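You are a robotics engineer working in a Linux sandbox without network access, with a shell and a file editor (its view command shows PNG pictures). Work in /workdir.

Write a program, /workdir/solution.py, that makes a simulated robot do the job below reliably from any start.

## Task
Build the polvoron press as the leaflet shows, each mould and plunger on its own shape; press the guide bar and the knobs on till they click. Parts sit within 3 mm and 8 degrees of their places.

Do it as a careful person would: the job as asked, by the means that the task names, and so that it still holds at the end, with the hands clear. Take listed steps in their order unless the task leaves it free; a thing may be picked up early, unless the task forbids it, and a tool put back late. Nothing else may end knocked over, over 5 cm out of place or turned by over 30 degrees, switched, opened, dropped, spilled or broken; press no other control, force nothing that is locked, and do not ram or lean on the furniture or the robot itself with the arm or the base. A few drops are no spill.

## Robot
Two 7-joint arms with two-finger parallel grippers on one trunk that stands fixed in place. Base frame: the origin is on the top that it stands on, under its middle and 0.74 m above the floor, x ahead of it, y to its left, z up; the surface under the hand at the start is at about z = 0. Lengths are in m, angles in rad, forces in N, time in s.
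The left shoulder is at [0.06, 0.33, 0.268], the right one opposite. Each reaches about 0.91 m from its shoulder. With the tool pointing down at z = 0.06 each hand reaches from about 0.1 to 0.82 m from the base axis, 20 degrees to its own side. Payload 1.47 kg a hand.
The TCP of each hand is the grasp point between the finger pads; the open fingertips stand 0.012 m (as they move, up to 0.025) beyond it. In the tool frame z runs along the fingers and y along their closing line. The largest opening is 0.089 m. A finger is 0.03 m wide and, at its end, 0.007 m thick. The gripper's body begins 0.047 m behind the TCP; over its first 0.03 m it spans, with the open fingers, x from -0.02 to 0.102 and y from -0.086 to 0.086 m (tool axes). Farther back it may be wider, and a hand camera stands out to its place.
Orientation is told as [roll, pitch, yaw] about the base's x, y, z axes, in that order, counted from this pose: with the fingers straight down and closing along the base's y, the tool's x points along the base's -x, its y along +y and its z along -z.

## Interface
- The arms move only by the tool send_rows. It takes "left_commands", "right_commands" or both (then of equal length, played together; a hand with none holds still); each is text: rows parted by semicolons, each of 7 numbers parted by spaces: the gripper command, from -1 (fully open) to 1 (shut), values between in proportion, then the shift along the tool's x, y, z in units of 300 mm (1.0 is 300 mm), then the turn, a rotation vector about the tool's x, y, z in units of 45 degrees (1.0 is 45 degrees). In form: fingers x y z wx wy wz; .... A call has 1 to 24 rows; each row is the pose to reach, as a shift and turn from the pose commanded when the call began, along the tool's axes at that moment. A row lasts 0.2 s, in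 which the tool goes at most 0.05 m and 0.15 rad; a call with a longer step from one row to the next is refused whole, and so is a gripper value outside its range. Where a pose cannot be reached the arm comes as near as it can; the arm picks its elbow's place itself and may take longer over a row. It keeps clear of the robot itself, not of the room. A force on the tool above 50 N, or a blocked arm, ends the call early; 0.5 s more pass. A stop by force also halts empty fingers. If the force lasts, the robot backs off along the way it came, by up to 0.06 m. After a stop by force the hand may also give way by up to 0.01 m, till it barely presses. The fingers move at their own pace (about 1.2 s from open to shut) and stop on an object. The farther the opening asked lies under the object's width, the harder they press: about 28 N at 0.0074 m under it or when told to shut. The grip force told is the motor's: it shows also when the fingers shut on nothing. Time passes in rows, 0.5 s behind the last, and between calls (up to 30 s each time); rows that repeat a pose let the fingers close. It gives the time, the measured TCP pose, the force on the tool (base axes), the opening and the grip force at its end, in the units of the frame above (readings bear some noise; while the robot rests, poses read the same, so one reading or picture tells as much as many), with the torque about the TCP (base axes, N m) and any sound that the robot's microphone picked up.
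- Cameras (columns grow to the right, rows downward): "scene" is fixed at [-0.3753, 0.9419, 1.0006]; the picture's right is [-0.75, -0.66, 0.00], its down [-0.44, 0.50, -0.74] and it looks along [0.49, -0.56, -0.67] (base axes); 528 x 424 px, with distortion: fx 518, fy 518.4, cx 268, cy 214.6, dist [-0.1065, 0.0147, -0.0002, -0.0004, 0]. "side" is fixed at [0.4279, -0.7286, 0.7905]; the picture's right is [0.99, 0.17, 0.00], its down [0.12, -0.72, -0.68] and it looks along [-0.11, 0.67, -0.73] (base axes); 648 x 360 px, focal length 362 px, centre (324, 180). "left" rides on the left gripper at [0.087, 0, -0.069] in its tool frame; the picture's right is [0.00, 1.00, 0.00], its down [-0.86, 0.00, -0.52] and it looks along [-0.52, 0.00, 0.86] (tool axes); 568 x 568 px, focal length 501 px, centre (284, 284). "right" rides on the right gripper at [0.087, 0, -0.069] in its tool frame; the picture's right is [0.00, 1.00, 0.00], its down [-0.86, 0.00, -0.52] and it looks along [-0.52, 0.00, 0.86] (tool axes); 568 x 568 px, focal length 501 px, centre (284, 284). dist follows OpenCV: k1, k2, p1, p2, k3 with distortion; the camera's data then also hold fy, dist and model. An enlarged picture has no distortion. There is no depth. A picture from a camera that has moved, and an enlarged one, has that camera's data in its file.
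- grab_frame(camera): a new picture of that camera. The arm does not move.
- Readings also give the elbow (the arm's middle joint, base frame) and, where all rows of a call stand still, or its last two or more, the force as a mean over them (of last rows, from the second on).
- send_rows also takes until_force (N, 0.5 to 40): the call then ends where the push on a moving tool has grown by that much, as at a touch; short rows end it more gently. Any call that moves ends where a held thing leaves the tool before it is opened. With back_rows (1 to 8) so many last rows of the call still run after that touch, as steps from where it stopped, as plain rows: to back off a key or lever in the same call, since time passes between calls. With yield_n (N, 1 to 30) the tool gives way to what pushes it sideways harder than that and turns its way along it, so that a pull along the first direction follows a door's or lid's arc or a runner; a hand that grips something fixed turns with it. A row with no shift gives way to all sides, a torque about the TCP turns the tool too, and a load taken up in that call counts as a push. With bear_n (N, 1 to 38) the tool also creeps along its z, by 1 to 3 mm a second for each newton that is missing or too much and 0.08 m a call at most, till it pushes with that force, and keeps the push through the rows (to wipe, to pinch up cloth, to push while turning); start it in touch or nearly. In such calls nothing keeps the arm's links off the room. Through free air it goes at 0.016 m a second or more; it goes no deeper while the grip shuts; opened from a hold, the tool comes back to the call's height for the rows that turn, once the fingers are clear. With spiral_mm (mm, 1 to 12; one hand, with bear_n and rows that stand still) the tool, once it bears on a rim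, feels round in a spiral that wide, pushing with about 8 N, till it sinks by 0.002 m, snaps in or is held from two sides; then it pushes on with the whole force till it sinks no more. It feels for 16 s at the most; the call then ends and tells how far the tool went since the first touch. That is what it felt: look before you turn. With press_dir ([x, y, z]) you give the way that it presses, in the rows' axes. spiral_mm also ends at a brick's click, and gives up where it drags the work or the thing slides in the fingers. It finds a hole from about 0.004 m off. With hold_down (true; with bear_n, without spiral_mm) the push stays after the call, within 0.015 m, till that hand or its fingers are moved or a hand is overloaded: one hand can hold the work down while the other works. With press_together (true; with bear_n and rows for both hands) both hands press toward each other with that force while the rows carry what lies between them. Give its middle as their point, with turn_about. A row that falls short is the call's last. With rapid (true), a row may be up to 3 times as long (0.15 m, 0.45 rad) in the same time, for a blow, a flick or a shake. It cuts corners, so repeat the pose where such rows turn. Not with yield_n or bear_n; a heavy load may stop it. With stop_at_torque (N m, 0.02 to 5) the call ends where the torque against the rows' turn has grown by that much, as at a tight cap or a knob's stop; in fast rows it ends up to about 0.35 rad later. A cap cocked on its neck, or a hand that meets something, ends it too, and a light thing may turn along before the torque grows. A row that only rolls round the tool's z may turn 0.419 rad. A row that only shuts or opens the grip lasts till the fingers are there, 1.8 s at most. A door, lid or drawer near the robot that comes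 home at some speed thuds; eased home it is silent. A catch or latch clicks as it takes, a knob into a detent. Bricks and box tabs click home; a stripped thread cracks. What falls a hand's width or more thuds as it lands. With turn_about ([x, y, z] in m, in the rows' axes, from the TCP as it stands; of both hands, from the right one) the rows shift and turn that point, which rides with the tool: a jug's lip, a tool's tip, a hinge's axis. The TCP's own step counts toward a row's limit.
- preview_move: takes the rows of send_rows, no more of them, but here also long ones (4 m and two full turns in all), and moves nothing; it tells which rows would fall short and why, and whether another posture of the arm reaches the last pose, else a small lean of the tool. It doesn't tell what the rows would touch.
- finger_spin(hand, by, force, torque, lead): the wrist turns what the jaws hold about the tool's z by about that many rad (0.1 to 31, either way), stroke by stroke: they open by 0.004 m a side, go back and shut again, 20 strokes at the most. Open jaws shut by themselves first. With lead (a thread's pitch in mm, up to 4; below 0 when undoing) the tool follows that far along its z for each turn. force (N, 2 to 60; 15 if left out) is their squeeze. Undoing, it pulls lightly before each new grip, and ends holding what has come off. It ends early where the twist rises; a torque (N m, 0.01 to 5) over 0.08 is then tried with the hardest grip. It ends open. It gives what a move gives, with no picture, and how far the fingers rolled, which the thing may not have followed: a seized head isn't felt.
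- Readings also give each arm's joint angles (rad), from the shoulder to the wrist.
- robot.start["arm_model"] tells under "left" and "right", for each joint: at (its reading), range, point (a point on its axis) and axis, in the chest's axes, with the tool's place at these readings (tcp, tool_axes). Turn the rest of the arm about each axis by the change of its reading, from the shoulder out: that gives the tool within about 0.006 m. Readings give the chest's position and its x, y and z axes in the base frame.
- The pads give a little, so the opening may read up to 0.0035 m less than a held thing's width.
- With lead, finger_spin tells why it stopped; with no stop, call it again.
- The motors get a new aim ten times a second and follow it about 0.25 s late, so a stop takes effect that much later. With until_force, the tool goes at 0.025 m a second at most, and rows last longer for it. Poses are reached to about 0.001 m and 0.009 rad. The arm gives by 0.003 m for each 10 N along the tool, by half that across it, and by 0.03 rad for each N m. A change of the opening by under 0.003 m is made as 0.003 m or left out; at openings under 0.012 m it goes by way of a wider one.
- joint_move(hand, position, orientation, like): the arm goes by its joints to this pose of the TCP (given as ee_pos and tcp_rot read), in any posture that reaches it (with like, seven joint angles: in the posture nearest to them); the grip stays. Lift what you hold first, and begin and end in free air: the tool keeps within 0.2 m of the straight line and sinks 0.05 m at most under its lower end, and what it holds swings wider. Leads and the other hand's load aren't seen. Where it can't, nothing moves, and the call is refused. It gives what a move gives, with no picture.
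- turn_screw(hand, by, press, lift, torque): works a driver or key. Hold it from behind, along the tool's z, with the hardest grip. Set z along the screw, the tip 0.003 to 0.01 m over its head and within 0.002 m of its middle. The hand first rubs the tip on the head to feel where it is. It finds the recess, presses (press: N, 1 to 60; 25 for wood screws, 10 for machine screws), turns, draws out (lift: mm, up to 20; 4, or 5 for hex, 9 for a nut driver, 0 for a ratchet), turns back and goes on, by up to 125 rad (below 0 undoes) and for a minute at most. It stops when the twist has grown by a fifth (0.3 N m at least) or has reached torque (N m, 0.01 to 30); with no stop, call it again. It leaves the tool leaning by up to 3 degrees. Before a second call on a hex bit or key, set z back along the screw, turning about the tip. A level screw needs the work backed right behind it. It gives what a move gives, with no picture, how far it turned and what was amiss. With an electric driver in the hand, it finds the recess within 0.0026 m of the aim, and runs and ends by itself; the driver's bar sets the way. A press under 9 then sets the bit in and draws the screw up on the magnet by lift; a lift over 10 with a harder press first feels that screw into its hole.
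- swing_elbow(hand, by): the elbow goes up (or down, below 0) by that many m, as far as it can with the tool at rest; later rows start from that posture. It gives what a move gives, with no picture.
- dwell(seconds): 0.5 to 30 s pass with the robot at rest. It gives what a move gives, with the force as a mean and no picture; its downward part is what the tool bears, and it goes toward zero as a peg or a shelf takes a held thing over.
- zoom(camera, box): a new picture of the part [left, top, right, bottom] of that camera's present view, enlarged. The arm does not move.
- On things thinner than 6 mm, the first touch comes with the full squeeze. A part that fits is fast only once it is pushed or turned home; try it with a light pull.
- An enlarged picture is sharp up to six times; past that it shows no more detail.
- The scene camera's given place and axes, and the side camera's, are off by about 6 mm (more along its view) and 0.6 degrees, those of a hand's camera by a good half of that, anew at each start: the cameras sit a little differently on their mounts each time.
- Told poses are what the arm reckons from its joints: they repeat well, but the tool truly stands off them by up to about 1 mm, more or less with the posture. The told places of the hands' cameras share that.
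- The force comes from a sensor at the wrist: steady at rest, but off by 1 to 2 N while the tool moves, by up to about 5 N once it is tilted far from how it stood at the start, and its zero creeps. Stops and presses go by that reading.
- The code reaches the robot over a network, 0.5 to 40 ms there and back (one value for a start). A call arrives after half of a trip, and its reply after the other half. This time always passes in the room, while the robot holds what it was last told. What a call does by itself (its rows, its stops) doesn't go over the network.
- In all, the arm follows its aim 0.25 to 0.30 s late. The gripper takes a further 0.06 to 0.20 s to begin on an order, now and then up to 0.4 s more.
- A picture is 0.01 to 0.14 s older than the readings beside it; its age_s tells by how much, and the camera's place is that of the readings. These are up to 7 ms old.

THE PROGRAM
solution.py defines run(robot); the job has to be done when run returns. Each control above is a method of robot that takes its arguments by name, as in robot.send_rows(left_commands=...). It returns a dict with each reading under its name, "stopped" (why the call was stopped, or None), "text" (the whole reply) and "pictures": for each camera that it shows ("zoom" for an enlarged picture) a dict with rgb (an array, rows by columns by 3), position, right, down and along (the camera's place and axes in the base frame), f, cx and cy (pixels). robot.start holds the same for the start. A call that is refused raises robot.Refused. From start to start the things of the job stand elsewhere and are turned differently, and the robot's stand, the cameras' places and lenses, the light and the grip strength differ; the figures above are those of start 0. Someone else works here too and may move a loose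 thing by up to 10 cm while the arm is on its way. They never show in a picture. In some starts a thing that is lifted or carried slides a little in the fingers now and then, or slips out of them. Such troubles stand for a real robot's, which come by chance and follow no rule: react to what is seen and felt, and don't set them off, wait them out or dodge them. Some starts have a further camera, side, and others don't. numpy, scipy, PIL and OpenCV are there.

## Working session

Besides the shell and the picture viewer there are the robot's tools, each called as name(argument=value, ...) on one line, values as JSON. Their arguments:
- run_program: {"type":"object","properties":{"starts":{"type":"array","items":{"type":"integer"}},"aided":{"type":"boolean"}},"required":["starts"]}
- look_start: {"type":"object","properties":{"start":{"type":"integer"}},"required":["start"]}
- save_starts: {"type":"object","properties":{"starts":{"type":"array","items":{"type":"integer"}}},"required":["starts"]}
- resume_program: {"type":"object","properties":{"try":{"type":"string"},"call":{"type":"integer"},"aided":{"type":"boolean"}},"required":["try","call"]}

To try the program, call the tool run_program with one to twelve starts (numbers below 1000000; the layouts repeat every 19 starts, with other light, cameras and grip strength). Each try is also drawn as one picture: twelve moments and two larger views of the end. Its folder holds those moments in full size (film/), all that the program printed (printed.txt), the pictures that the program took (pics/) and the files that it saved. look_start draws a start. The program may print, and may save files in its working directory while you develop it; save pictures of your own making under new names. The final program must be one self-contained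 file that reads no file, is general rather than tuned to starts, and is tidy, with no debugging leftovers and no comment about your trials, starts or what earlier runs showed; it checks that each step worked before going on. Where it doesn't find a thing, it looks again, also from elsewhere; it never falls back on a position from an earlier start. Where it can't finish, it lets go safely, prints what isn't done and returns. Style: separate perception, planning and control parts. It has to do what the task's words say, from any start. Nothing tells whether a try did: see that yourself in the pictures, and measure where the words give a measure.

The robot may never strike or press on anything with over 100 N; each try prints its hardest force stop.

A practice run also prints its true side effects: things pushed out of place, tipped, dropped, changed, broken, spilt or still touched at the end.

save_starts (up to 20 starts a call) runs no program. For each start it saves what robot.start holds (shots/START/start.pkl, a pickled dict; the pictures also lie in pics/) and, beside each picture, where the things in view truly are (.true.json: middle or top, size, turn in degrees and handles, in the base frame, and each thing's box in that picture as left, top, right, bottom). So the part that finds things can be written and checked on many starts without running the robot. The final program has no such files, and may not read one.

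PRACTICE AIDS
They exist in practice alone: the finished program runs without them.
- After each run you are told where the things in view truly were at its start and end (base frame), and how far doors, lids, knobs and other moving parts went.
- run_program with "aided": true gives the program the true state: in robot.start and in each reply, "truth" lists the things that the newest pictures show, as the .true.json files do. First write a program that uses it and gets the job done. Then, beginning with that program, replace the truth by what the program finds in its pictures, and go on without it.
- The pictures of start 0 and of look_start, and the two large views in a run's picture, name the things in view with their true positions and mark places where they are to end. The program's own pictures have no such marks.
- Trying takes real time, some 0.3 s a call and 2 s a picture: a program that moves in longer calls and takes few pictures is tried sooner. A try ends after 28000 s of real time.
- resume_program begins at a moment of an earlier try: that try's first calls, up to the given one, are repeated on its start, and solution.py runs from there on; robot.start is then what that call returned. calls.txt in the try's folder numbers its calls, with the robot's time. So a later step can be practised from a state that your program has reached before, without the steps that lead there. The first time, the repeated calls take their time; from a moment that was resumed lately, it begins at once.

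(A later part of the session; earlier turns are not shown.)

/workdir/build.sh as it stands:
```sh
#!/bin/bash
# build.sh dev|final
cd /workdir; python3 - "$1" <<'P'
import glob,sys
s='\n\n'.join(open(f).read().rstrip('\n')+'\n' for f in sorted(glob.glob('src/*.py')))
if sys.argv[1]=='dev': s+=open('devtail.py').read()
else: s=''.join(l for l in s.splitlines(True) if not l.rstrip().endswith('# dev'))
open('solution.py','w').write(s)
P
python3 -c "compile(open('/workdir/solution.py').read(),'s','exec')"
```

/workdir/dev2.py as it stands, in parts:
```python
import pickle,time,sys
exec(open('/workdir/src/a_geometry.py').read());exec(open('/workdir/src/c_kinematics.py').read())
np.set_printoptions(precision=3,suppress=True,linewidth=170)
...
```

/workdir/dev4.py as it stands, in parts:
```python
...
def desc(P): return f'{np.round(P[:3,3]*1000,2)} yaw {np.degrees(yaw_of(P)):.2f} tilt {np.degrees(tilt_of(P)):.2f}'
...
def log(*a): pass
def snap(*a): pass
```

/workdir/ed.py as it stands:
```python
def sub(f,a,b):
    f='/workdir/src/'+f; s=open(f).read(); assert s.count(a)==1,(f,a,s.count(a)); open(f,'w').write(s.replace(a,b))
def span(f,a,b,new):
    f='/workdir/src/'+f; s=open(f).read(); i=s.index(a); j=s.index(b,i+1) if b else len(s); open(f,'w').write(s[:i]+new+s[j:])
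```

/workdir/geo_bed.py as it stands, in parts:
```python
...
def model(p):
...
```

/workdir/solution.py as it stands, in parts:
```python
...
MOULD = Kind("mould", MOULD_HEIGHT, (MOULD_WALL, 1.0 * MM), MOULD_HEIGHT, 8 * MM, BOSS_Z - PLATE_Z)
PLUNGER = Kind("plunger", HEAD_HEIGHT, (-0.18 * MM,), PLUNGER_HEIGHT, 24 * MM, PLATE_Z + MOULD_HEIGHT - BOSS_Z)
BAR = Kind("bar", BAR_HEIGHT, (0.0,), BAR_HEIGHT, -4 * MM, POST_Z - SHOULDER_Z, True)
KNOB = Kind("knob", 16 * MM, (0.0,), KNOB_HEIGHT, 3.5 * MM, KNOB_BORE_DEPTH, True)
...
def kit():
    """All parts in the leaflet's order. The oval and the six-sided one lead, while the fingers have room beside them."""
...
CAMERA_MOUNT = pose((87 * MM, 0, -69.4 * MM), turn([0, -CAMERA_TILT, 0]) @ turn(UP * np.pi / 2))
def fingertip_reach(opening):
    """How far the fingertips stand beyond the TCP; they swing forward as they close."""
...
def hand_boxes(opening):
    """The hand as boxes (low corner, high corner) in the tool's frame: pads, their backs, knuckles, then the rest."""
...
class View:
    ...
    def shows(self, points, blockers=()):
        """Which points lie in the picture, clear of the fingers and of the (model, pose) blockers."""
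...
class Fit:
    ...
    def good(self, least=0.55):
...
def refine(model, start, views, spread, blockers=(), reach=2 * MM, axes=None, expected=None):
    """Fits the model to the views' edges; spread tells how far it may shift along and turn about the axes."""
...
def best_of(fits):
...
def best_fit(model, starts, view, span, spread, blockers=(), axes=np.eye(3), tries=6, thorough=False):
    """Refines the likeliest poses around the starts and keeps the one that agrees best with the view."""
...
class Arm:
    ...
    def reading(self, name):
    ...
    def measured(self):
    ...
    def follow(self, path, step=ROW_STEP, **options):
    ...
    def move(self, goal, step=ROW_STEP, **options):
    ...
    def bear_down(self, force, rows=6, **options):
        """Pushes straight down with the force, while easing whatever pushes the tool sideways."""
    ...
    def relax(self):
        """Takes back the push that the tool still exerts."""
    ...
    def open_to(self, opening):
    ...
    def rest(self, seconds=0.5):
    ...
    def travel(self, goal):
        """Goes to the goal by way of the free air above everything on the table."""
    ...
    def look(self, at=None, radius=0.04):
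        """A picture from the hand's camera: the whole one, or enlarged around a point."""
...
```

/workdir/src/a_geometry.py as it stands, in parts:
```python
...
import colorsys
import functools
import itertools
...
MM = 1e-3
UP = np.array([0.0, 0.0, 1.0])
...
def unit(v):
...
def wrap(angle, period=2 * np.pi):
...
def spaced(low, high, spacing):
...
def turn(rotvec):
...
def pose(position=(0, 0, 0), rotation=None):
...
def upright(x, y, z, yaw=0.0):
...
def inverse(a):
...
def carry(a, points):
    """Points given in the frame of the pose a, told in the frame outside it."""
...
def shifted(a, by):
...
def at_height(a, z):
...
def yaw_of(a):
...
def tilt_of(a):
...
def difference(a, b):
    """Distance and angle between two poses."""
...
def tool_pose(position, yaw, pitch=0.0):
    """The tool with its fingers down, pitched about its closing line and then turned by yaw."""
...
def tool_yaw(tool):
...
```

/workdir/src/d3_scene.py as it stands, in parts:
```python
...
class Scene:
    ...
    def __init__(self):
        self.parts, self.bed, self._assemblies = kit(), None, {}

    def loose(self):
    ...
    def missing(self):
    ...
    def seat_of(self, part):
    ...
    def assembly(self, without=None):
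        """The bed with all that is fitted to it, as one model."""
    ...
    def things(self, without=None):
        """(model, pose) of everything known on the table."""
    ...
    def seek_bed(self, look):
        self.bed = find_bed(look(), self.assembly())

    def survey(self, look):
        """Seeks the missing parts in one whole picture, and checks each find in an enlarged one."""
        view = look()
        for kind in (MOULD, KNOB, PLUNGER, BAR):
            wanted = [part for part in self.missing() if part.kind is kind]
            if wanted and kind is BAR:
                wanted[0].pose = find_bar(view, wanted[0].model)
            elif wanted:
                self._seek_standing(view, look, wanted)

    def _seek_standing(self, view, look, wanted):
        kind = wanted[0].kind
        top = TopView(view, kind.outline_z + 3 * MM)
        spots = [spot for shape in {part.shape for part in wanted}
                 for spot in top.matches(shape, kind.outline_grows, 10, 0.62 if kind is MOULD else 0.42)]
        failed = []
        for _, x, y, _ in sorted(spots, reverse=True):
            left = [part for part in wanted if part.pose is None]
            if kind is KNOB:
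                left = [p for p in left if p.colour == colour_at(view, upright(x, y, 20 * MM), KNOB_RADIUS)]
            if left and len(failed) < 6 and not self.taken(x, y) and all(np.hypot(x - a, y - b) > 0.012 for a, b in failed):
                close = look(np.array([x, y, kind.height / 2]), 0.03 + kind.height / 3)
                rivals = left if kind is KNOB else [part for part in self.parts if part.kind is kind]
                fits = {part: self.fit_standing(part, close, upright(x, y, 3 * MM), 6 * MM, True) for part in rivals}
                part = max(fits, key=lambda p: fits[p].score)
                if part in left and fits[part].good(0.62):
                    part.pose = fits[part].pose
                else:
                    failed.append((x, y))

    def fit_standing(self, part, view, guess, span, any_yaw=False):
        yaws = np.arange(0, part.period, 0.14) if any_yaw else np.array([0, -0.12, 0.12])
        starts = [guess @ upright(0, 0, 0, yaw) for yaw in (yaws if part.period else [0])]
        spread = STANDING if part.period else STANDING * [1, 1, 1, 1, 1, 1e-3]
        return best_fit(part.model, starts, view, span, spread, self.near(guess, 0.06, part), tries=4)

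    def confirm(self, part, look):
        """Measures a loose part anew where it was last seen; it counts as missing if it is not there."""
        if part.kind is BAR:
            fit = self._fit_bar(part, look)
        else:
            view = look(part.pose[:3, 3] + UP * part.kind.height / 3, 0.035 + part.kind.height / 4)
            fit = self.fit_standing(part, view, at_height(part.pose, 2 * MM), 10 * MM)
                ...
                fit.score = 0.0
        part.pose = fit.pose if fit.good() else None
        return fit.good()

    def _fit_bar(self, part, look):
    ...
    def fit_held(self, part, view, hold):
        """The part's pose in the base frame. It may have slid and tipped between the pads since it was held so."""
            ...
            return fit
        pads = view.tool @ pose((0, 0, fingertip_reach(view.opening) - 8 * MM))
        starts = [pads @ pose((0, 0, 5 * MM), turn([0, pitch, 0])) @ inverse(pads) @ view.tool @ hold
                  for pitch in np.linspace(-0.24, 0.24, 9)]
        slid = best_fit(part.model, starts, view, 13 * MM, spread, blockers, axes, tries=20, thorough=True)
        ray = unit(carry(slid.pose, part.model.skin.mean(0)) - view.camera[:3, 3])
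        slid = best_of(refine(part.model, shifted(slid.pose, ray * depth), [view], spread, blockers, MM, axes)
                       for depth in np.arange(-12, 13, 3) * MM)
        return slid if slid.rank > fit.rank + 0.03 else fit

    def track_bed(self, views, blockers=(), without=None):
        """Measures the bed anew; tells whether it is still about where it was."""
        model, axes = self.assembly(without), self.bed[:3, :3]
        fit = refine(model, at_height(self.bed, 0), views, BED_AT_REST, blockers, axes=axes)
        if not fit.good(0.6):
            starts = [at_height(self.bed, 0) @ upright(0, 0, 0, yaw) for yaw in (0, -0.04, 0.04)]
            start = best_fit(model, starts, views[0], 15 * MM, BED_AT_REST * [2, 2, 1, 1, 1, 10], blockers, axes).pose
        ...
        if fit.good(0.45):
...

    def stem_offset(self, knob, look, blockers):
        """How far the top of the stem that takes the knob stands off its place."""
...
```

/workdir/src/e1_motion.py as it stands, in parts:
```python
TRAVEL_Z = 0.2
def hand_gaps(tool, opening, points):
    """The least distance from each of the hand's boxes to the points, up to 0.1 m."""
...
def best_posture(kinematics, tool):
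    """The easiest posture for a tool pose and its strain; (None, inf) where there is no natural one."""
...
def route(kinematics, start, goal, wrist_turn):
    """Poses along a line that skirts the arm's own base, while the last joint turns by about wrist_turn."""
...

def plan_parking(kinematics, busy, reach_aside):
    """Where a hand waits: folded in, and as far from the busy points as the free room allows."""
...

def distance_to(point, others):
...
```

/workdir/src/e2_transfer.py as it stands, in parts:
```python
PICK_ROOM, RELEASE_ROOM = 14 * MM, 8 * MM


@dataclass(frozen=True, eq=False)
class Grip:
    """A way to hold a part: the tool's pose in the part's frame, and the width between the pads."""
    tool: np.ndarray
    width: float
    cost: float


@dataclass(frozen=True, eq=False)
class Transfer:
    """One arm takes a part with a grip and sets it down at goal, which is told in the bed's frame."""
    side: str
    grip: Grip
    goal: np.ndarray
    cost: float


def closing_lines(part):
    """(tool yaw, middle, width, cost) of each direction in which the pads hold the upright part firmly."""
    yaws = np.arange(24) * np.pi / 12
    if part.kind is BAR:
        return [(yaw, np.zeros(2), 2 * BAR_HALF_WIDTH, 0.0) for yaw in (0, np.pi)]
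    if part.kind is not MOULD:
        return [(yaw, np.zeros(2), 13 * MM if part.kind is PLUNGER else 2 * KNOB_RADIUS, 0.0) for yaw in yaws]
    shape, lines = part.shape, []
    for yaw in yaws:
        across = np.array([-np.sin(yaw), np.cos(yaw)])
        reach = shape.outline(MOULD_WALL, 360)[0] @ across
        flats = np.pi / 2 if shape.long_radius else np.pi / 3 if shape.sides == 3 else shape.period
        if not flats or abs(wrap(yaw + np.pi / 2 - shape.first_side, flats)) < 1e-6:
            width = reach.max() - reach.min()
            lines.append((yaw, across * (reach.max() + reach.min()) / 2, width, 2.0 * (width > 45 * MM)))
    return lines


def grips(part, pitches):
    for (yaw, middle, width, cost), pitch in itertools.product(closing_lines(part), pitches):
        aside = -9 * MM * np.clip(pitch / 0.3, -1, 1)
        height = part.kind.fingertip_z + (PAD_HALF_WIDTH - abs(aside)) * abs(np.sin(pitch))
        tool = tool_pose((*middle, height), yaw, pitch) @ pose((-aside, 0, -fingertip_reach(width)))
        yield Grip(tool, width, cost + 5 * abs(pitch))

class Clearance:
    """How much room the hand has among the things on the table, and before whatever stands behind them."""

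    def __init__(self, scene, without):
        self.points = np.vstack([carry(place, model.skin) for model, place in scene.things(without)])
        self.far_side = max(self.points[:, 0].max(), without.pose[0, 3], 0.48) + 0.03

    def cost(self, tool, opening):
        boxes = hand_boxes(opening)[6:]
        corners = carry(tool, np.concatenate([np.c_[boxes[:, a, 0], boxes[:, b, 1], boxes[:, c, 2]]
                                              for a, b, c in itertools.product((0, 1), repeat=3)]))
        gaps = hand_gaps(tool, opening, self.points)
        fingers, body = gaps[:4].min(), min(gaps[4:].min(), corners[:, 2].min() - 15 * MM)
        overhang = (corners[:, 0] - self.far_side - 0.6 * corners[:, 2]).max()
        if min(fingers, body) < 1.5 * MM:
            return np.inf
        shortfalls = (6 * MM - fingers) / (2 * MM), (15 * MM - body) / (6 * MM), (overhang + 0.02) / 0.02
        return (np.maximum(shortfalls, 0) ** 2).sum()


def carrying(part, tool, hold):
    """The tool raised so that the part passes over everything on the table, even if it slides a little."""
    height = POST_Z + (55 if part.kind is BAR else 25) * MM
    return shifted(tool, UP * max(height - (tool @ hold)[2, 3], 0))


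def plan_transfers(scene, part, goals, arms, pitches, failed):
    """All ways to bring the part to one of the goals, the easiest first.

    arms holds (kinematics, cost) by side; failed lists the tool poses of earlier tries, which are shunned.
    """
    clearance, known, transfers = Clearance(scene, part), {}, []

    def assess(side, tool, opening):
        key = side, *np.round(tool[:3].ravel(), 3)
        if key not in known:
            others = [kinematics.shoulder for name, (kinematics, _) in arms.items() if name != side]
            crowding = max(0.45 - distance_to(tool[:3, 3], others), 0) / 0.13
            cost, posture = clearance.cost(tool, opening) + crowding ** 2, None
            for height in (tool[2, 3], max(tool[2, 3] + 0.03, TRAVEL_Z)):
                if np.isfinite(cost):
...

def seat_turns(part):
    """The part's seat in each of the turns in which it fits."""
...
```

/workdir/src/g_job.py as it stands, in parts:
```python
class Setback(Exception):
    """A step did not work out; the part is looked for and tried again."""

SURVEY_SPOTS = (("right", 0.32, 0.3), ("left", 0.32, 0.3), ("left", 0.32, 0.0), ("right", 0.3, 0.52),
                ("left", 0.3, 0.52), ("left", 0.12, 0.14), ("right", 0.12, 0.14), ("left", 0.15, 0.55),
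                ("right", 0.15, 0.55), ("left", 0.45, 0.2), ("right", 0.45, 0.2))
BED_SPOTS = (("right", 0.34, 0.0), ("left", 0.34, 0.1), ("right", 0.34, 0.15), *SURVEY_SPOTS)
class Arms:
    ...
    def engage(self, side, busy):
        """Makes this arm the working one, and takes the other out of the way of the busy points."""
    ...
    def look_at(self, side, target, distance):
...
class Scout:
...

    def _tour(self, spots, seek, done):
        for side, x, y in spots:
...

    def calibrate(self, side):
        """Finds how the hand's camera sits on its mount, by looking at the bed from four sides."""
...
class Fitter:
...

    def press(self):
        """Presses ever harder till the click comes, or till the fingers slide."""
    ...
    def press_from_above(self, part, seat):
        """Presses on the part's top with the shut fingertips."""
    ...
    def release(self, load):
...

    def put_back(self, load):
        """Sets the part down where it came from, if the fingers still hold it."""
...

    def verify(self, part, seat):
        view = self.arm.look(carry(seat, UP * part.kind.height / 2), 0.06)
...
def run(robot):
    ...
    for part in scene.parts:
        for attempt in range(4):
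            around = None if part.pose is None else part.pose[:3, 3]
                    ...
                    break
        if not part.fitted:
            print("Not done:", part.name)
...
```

View /workdir/view/a.png

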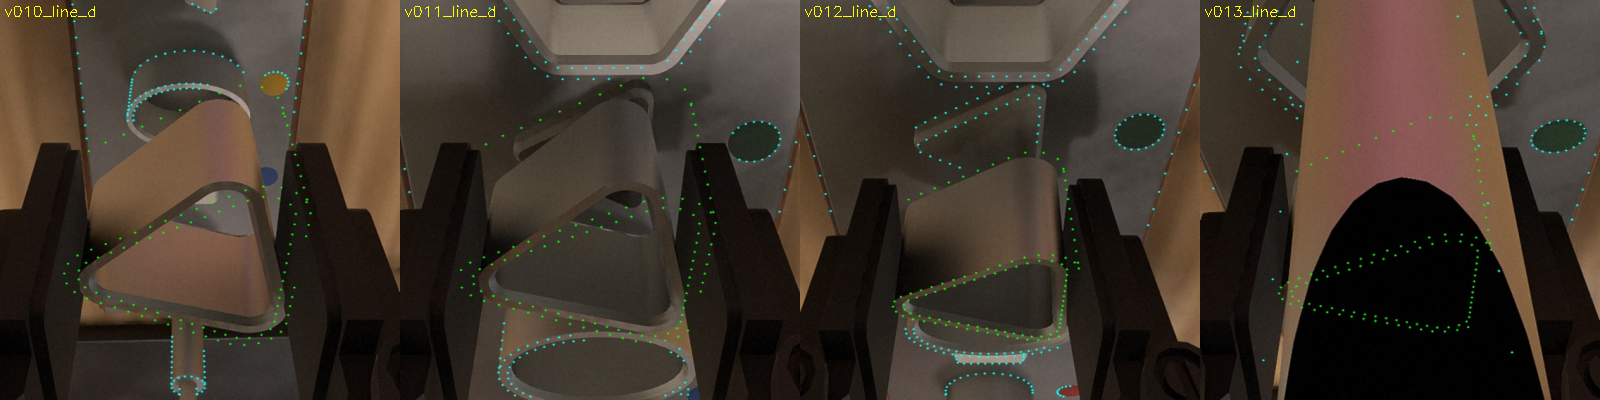

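```bash
cd /workdir && python3 - <<'E'
from ed import *
# ---------------- scene
f='d3_scene.py'
sub(f,'''        self.bed = find_bed(look(), self.assembly())
''','''        bed = find_bed(look(), self.assembly())
        self.bed = self.bed if bed is None else bed
        return bed is not None
''')
span(f,'                close = look(np.array([x, y, kind.height','    def fit_standing','''                part, fit = self._identify(look(np.array([x, y, kind.height / 2]), 0.03 + kind.height / 3), x, y, left)
                if part in left and fit.good(0.72):
                    part.pose = fit.pose
                else:
                    failed.append((x, y))

    def _identify(self, view, x, y, wanted):
        """Which part stands at a spot: one of the wanted ones, or another that might be taken for them."""
        alike = [MOULD] if wanted[0].kind is MOULD else [PLUNGER]
        rivals = [part for part in self.parts if part.kind in alike]
        if wanted[0].kind is not MOULD:
            rivals.append(wanted[0] if wanted[0].kind is KNOB else self.parts[-1])
        fits = {part: self.fit_standing(part, view, upright(x, y, 3 * MM), 6 * MM, True) for part in rivals}
        part = max(fits, key=lambda p: fits[p].rank)
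        whole = view.shows(carry(fits[part].pose, part.model.skin)).mean() > 0.85
        log('    identify', part.name, round(fits[part].score, 2), whole, desc(fits[part].pose))  # dev
        return part if whole else None, fits[part]

''')
sub(f,'''        part.pose = fit.pose if fit.good() else None
''','''        log('  confirm', round(fit.score, 2), desc(fit.pose))  # dev
        part.pose = fit.pose if fit.good() else part.pose
''')
sub(f,'it counts as missing if it is not there.','tells whether it is there.')
span(f,'        pads = view.tool @ pose((0, 0, fingertip_reach(view.opening) - 8','    def track_bed','''        pads = view.tool @ pose((0, 0, fingertip_reach(view.opening) - 8 * MM))
        for yaws in [(0,), (-0.3, -0.15, 0.15, 0.3)][:2 if part.period else 1]:
            slides = [pose((0, 0, 4 * MM), turn([0, pitch, 0]) @ turn(UP * yaw))
                      for pitch in np.linspace(-0.24, 0.24, 9) for yaw in yaws]
            starts = [pads @ slide @ inverse(pads) @ view.tool @ hold for slide in slides]
            slid = best_fit(part.model, starts, view, 13 * MM, spread, blockers, axes, tries=20, thorough=True)
            ray = unit(carry(slid.pose, part.model.skin.mean(0)) - view.camera[:3, 3])
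            slid = best_of(refine(part.model, shifted(slid.pose, ray * depth), [view], spread, blockers, MM, axes)
                           for depth in np.arange(-12, 13, 3) * MM)
            fit = slid if slid.rank > fit.rank + 0.03 else fit
            if fit.score > 0.88:
                break
        return fit

''')
sub(f,'        if not fit.good(0.6):\n            starts = [at_height(self.bed','        if fit.score < 0.6:\n            starts = [at_height(self.bed')
sub(f,'self.parts, self.bed, self._assemblies = kit(), None, {}','self.parts, self.bed, self._assemblies = kit(), None, {}\n        self.level_spots = []')
sub(f,'                    part.pose = fit.pose\n                else:','                    part.pose = fit.pose\n                    self.level_spots.append(fit.pose[:3, 3])\n                else:')
# ---------------- planning
f='e2_transfer.py'
sub(f,"PICK_ROOM, RELEASE_ROOM = 14 * MM, 8 * MM","PICK_ROOM, RELEASE_ROOM = 12 * MM, 8 * MM")
span(f,'class Clearance:','def carrying','''class Clearance:
    """How much room the hand has among the things on the table, and before whatever stands behind them."""

    def __init__(self, scene, without):
        self.points = np.vstack([carry(place, model.skin) for model, place in scene.things(without)])
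        self.far_side = max(self.points[:, 0].max(), without.pose[0, 3], 0.48) + 0.03

    def cost(self, tool, opening):
        boxes = hand_boxes(opening)[6:]
        corners = carry(tool, np.concatenate([np.c_[boxes[:, a, 0], boxes[:, b, 1], boxes[:, c, 2]]
                                              for a, b, c in itertools.product((0, 1), repeat=3)]))
        gaps = hand_gaps(tool, opening, self.points)
        fingers, body = gaps[:4].min(), min(gaps[4:].min(), corners[:, 2].min() - 15 * MM)
        overhang = (corners[:, 0] - self.far_side - 0.6 * corners[:, 2]).max()
        if min(fingers, body) < 1.5 * MM:
            return np.inf
        shortfalls = (6 * MM - fingers) / (2 * MM), (15 * MM - body) / (6 * MM), (overhang + 0.02) / 0.02
        return (np.maximum(shortfalls, 0) ** 2).sum()

    def is_free(self, spot, radius):
        return np.linalg.norm(self.points[:, :2] - spot[:2], axis=1).min() > radius


class Reach:
    """Rates a tool pose for an arm by the room around the hand and the ease of the posture, there and above."""

    def __init__(self, scene, part, kinematics):
        self.clearance, self.kinematics, self._known = Clearance(scene, part), kinematics, {}

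    def rate(self, side, tool, opening):
        """The pose's cost, which is infinite where it cannot be used, and the posture above it."""
        key = side, *np.round(tool[:3].ravel(), 3)
        if key not in self._known:
            others = [kinematics.shoulder for name, kinematics in self.kinematics.items() if name != side]
            crowding = max(0.45 - distance_to(tool[:3, 3], others), 0) / 0.13
            cost, posture = self.clearance.cost(tool, opening) + crowding ** 2, None
            for height in (tool[2, 3], max(tool[2, 3] + 0.03, TRAVEL_Z)):
                if np.isfinite(cost):
                    posture, strain = best_posture(self.kinematics[side], at_height(tool, height))
                    cost += strain / 2
            self._known[key] = cost, posture
        return self._known[key]

    def placings(self, side, grip, places, posture_before):
        """(cost, place) of each place where the arm can set down what it holds with the grip."""
        rated = [(place, *self.rate(side, place @ grip.tool, grip.width + RELEASE_ROOM)) for place in places]
        return [(cost + 0.25 * abs(posture[6] - posture_before[6]), place)
                for place, cost, posture in rated if np.isfinite(cost)]


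''')
span(f,'def plan_transfers','def seat_turns','''def plan_transfer(reach, part, places, pitches, working_side, failed):
    """The easiest way to bring the part to one of the places, or None. Tool poses that failed are shunned."""
    transfers = []
    for side, grip in itertools.product(reach.kinematics, list(grips(part, pitches))):
        pick = part.pose @ grip.tool
        cost, posture = reach.rate(side, pick, grip.width + PICK_ROOM)
        if np.isfinite(cost):
            alike = np.array([pick[:3, 1] @ tool[:3, 1] for tool in failed if difference(pick, tool)[0] < 0.02])
            cost += grip.cost + (side != working_side) + (3 * alike ** 2 + 2 * np.maximum(alike, 0)).sum()
            transfers += [Transfer(side, grip, place, cost + more) for more, place in reach.placings(side, grip, places, posture)]
    return min(transfers, key=lambda transfer: transfer.cost, default=None)


def resting_places(scene, reach, part):
    """Upright poses on spots that are known to be level and are free now."""
    if part.kind is BAR:
        return [part.pose]
    free = [spot for spot in scene.level_spots if reach.clearance.is_free(spot, 0.04)]
    nearest = sorted(free, key=lambda spot: np.linalg.norm(spot - part.pose[:3, 3]))[:4]
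    return [upright(*spot, yaw) for spot in nearest for yaw in np.arange(12) * np.pi / 6]


''')
span(f,'def seat_turns',None,'''def seats(scene, part):
    """The part's seat in each of the turns in which it fits."""
    return [scene.seat_of(part) @ upright(0, 0, 0, yaw) for yaw in np.arange(0, 2 * np.pi - 0.01, part.period or np.pi / 12)]


def nearest_turn(part, seat, like):
    """The seat in that one of its fitting turns which is nearest to the pose like."""
    offset = yaw_of(inverse(seat) @ like)
    return seat @ upright(0, 0, 0, offset - wrap(offset, part.period) if part.period else offset)
''')
sub(f,'sets it down at goal, which is told in the bed\'s frame.','sets it down at place.')
sub(f,'    goal: np.ndarray\n','    place: np.ndarray\n')
# ---------------- job
f='g_job.py'
span(f,'    def _tour(self','    def calibrate(self','''    def _tour(self, spots, seek):
        """Looks down at one spot after the other, till seek(look) tells that it has found what it wants."""
        return any(self.arms.look_at(side, np.array([x, y if side == "left" else -y, 0]), 0.45)
                   and seek(self.arms.working.look) for side, x, y in spots)

    def find_bed(self):
        return self._tour(BED_SPOTS, self.scene.seek_bed)

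    def find_parts(self):
        """Surveys the table afresh."""
        for part in self.scene.loose():
            part.pose = None
        return self._tour(SURVEY_SPOTS, lambda look: not self.scene.survey(look))

    def find(self, part):
        """Looks for a part around where it was last, then everywhere."""
        last, part.pose = part.pose, None
        if last is not None and self.arms.look_at(self.arms.nearest(last[:3, 3]), last[:3, 3] * [1, 1, 0], 0.42):
            snap('find', self.arms.working.look(), [], [])  # dev
            snap('findz', self.arms.working.look(last[:3, 3] * [1, 1, 0], 0.1), [], [])  # dev
            self.scene.survey(self.arms.working.look)
        if part.pose is None and not self._tour(SURVEY_SPOTS, lambda look: part not in self.scene.survey(look)):
            self.find_parts()
        return part.pose is not None

''')
span(f,'@dataclass\nclass Load','    def press(self)','''@dataclass
class Load:
    """A part in the fingers, and its pose in the tool's frame."""
    part: Part
    width: float
    hold: np.ndarray

    @property
    def grip(self):
        return Grip(inverse(self.hold), self.width, 0.0)

    def tool_for(self, place):
        return place @ inverse(self.hold)


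class Fitter:
    """Takes one part to its seat. Each step checks its result and raises Setback if it failed."""

    def __init__(self, arms, scene):
        self.arms, self.scene, self.tried = arms, scene, []

    @property
    def arm(self):
        return self.arms.working

    def reach(self, part):
        return Reach(self.scene, part, {side: arm.kinematics for side, arm in self.arms.by_side.items()})

    def fit(self, part):
        transfer = self.approach(part)
        load = self.pick(part, transfer.grip)
        try:
            self.carry_to(load, transfer.place)
            seat = self.insert(load, transfer.place)
        except Setback:
            self.put_down(load)
            raise
        if part.kind.clicks:
            self.press()
        self.release(load)
        if part.kind.clicks and not self.arm.clicked:
            self.press_from_above(part, seat)
        self.verify(part, seat)

    # Taking hold

    def choose(self, part):
        reach, failed = self.reach(part), [tool for tried, tool in self.tried if tried is part]
        for pitches in (PITCHES[:1], PITCHES):
            transfer = plan_transfer(reach, part, seats(self.scene, part), pitches, self.arm.side, failed)
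            if transfer and transfer.cost < 2.5:
                break
        if not transfer:
            raise Setback("there is no way to take it")
        return transfer

    def confirm(self, part):
        if not self.scene.confirm(part, self.arm.look):
            snap('gone', self.arm.look(), [], [])  # dev
            raise Setback("it is not where it was")

    def approach(self, part):
        """Brings an open hand above the part, and gives the transfer that is to be made."""
        for _ in range(3):
            transfer, planned = self.choose(part), part.pose
            pick, place = part.pose @ transfer.grip.tool, transfer.place @ transfer.grip.tool
            log('plan', part.name, transfer.side, round(transfer.cost, 2), desc(part.pose), np.degrees(tool_yaw(pick)).round(), np.degrees(tool_yaw(place)).round(), 'pitch', round(np.pi - tilt_of(pick), 2))  # dev
            arm = self.arms.engage(transfer.side, [pick[:3, 3], place[:3, 3]])
            if not arm.travel(at_height(pick, TRAVEL_Z)):
                self.tried.append((part, pick))
                continue
            arm.open_to(transfer.grip.width + PICK_ROOM)
            lookout = highest_view(pick, part.pose[:3, 3])
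            if lookout[2, 3] < TRAVEL_Z:
                arm.move(lookout, 0.02)
            self.confirm(part)
            distance, angle = difference(planned, part.pose)
            if distance < 6 * MM and angle < 0.15:
                return transfer
        raise Setback("the hand did not get to it")

    def pick(self, part, grip):
        """Feels its way down beside the part, stays clear of whatever the fingertips touch there, and grips."""
        arm, opening = self.arm, grip.width + PICK_ROOM
        above = UP * (part.kind.height - part.kind.fingertip_z + 12 * MM)
        arm.move(shifted(part.pose @ grip.tool, above + UP * 10 * MM))
        self.confirm(part)
        tool = part.pose @ grip.tool
        self.tried.append((part, tool))
        arm.move(shifted(tool, above))
        spare = fingertip_reach(grip.width) - fingertip_reach(opening) + 1 * MM
        if not arm.move(shifted(tool, -UP * (spare + 1.5 * MM)), 5 * MM, until_force=4):
            tool = at_height(tool, max(tool[2, 3], arm.aim[2, 3] + spare))
        log('  down', (tool - part.pose @ grip.tool)[:3, 3] * 1000, (arm.aim - tool)[:3, 3] * 1000, arm.reading('force'))  # dev
        if difference(tool, part.pose @ grip.tool)[0] < 8 * MM and arm.move(tool):
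            arm.open_to(0)
            log('  grip', arm.opening, round(grip.width, 4), arm.reading('grasp_force'), arm.reading('force'))  # dev
            if abs(arm.opening - grip.width) < 1.5 * MM:
                return Load(part, grip.width, inverse(arm.aim) @ part.pose)
            arm.open_to(opening)
        arm.move(shifted(arm.aim, above))
        raise Setback("the fingers did not get it squarely")

    # Carrying

    def check_hold(self, load):
        if self.arm.reply["stopped"]:
            self.arm.rest(1.0)
        if self.arm.opening < 5 * MM:
            load.part.pose = self.arm.aim @ load.hold
            raise Setback("it slipped out of the fingers")

    def carry_to(self, load, place):
        arm = self.arm
        arm.move(carrying(load.part, arm.aim, load.hold))
        self.check_hold(load)
        above = carrying(load.part, load.tool_for(place), load.hold)
        posture, _ = best_posture(arm.kinematics, above)
        wrist_turn = 0.0 if posture is None else posture[6] - arm.posture[6]
        arrived = arm.follow(route(arm.kinematics, arm.aim, above, wrist_turn))
        self.check_hold(load)
        if not arrived:
            log('  carry by joints', arm.posture, posture)  # dev
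            arrived = arm.travel(shifted(above, UP * 0.05))
            self.check_hold(load)
        if not arrived:
            raise Setback("the hand did not get to its place")

    def measure_hold(self, load):
        """Sees how the part sits in the fingers; gives the picture."""
        part, arm = load.part, self.arm
        self.check_hold(load)
        view = arm.look(carry(arm.aim @ load.hold, UP * part.kind.outline_z / 2), 0.065 if part.kind is BAR else 0.04)
        fit = self.scene.fit_held(part, view, load.hold)
        log('    held', round(fit.score, 2), round(fit.support), desc(inverse(view.tool @ load.hold) @ fit.pose))  # dev
        snap('line', view, [(part.model, fit.pose)], [(self.scene.assembly(), self.scene.bed)])  # dev
        if fit.good(0.65):
            load.hold = inverse(view.tool) @ fit.pose
        elif fit.good(0):
            raise Setback("it sits askew in the fingers")
        return view

    def easiest_place(self, load, places):
        placings = self.reach(load.part).placings(self.arm.side, load.grip, places, self.arm.posture)
        return min(placings, key=lambda placing: placing[0])[1] if placings else None

    def put_down(self, load):
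        """Sets the part down on a free spot, if the fingers still hold it."""
        arm, part = self.arm, load.part
        if arm.opening > 5 * MM:
            place = self.easiest_place(load, resting_places(self.scene, self.reach(part), part))
            place = part.pose if place is None else place
            with contextlib.suppress(Setback):
                self.carry_to(load, place)
                self.measure_hold(load)
        if arm.opening > 5 * MM:
            arm.move(at_height(load.tool_for(place), arm.aim[2, 3]))
            arm.move(load.tool_for(shifted(place, -UP * 0.015)), 5 * MM, until_force=4)
            part.pose = arm.aim @ load.hold
            self.release(load)

    # Seating

    def measure_seat(self, load, seat, close):
        """Sees where the seat truly is."""
        scene, arm, part = self.scene, self.arm, load.part
        blockers = [(part.model, arm.aim @ load.hold)]
        wide = arm.look()
        fit = scene.track_bed([wide, close], blockers)
        log('    bed', round(fit.score, 2), round(fit.support), desc(fit.pose))  # dev
        if fit.good(0) and not fit.good(0.45):
            snap('nobed', wide, [], [(scene.assembly(), scene.bed)])  # dev
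            raise BedMoved("the bed is not where it was")
        seat = nearest_turn(part, scene.seat_of(part), seat)
        return shifted(seat, scene.stem_offset(part, arm.look, blockers)) if part.kind is KNOB else seat

    def line_up(self, load, seat):
        """Brings the part just above its seat, as the camera sees both; gives the seat."""
        arm, part = self.arm, load.part
        seat = self.measure_seat(load, seat, self.measure_hold(load))
        for _ in range(4):
            if self.easiest_place(load, [seat]) is None:
                seat = self.easiest_place(load, seats(self.scene, part))
                if seat is None:
                    raise Setback("the hand has no room at the seat, as it holds the part now")
                self.carry_to(load, seat)
                seat = self.measure_seat(load, seat, self.measure_hold(load))
            near = shifted(seat, UP * (part.kind.entry + 5 * MM))
            tool = load.tool_for(near)
            clear = tool[2, 3] + (0.045 if part.kind is BAR else 0.018)
            high = max(clear, arm.aim[2, 3])
            arm.follow([at_height(arm.aim, high), at_height(tool, high), at_height(tool, clear)])
            self.check_hold(load)
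            if not arm.move(tool, 5 * MM, until_force=6):
                self.check_hold(load)
                arm.move(shifted(arm.aim, UP * 8 * MM))
            close = self.measure_hold(load)
            if part.kind is not KNOB:
                seat = self.measure_seat(load, seat, close)
            distance, angle = difference(near, arm.aim @ load.hold)
            log('  line', desc(inverse(seat) @ arm.aim @ load.hold))  # dev
            if distance < 3 * MM and angle < 0.04:
                return seat
        raise Setback("it cannot be lined up with its seat")

    def insert(self, load, seat):
        arm, kind = self.arm, load.part.kind
        arm.clicked = False
        for _ in range(3):
            seat = self.line_up(load, seat)
            tool = load.tool_for(seat)
            depth = tool[2, 3] + (3.0 if kind.clicks else 1.8) * MM
            arm.move(at_height(tool, max(arm.aim[2, 3], tool[2, 3] + kind.entry + 3 * MM)))
            arm.move(shifted(tool, -UP * 3 * MM), 4 * MM, until_force=8)
            self.check_hold(load)
            log('  insert', round((arm.measured()[2, 3] - tool[2, 3]) * 1000, 1), arm.reading('force'))  # dev
            if depth < arm.measured()[2, 3] < tool[2, 3] + kind.entry + 2 * MM:
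                arm.bear_down(10, spiral_mm=3)
                arm.relax()
                self.check_hold(load)
                log('  spiral', round((arm.measured()[2, 3] - tool[2, 3]) * 1000, 1), arm.reading('force'))  # dev
            if arm.measured()[2, 3] <= depth:
                return seat
            arm.move(at_height(arm.aim, max(arm.aim[2, 3], tool[2, 3] + kind.entry) + 0.03), 0.012)
        raise Setback("it does not go onto its seat")

''')
span(f,'    def put_back','    def verify','')
sub(f,'\n\nSURVEY_SPOTS = ','''

class BedMoved(Setback):
    """The bed has to be looked for, too."""


PITCHES = (0, -0.2, 0.2, -0.35, 0.35, -0.5, -0.65)
SURVEY_SPOTS = ''')
span(f,'        for attempt in range(4):','        if not part.fitted:','''        for _ in range(5):
            if part.pose is None and not scout.find(part):
                break
            try:
                fitter.fit(part)
                break
            except Setback as setback:
                log('SETBACK', part.name, setback)  # dev
                if isinstance(setback, BedMoved):
                    scout.find_bed()
                if not scout.find(part):
                    break
''')
sub('d3_scene.py','''                self._seek_standing(view, look, wanted)
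''','''                self._seek_standing(view, look, wanted)
        return self.missing()
''')
sub('d3_scene.py','and checks each find in an enlarged one.','checks each find enlarged, and gives those still missing.')
sub('a_geometry.py','import functools','import contextlib\nimport functools')
sub('e1_motion.py','def plan_parking','''def highest_view(tool, target):
    """The tool raised as far, up to the height of travel, as its camera keeps the target well in view."""
    for height in spaced(-TRAVEL_Z, -min(tool[2, 3] + 0.04, TRAVEL_Z), 0.01):
        seen = carry(inverse(at_height(tool, -height) @ CAMERA_MOUNT), target)
        if np.abs(seen[:2]).max() < 0.53 * seen[2] - 0.03:
            break
    return at_height(tool, -height)


def plan_parking''')
E
./build.sh dev; cat > names.py <<'E'
import ast,builtins,sys
t=ast.parse(open('solution.py').read()); defs=set(dir(builtins)); used={}
for n in ast.walk(t):
    if isinstance(n,(ast.FunctionDef,ast.ClassDef)): defs.add(n.name)
    elif isinstance(n,ast.arg): defs.add(n.arg)
    elif isinstance(n,ast.alias): defs.add((n.asname or n.name).split('.')[0])
    elif isinstance(n,ast.ExceptHandler) and n.name: defs.add(n.name)
    elif isinstance(n,ast.Name):
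        if isinstance(n.ctx,ast.Store): defs.add(n.id)
        else: used[n.id]=1
    elif isinstance(n,ast.Attribute): used[n.attr]=used.get(n.attr,0)
print('undefined',[u for u,k in used.items() if k and u not in defs])
print('unused',[d for d in defs-set(dir(builtins)) if d not in used and not d.startswith('__')])
E
python3 names.py; python3 - <<'E'
from dev4 import *
for p in (0,0.2,0.35,0.5,0.65,-0.2,-0.5): print(p,highest_view(tool_pose((0,0,0.03),0,p),np.zeros(3))[2,3].round(3),end='; ')
E
```

```text
undefined []
unused ['time', '_', 'forward']
0 0.2; 0.2 0.2; 0.35 0.2; 0.5 0.2; 0.65 0.2; -0.2 0.2; -0.5 0.1; 
```

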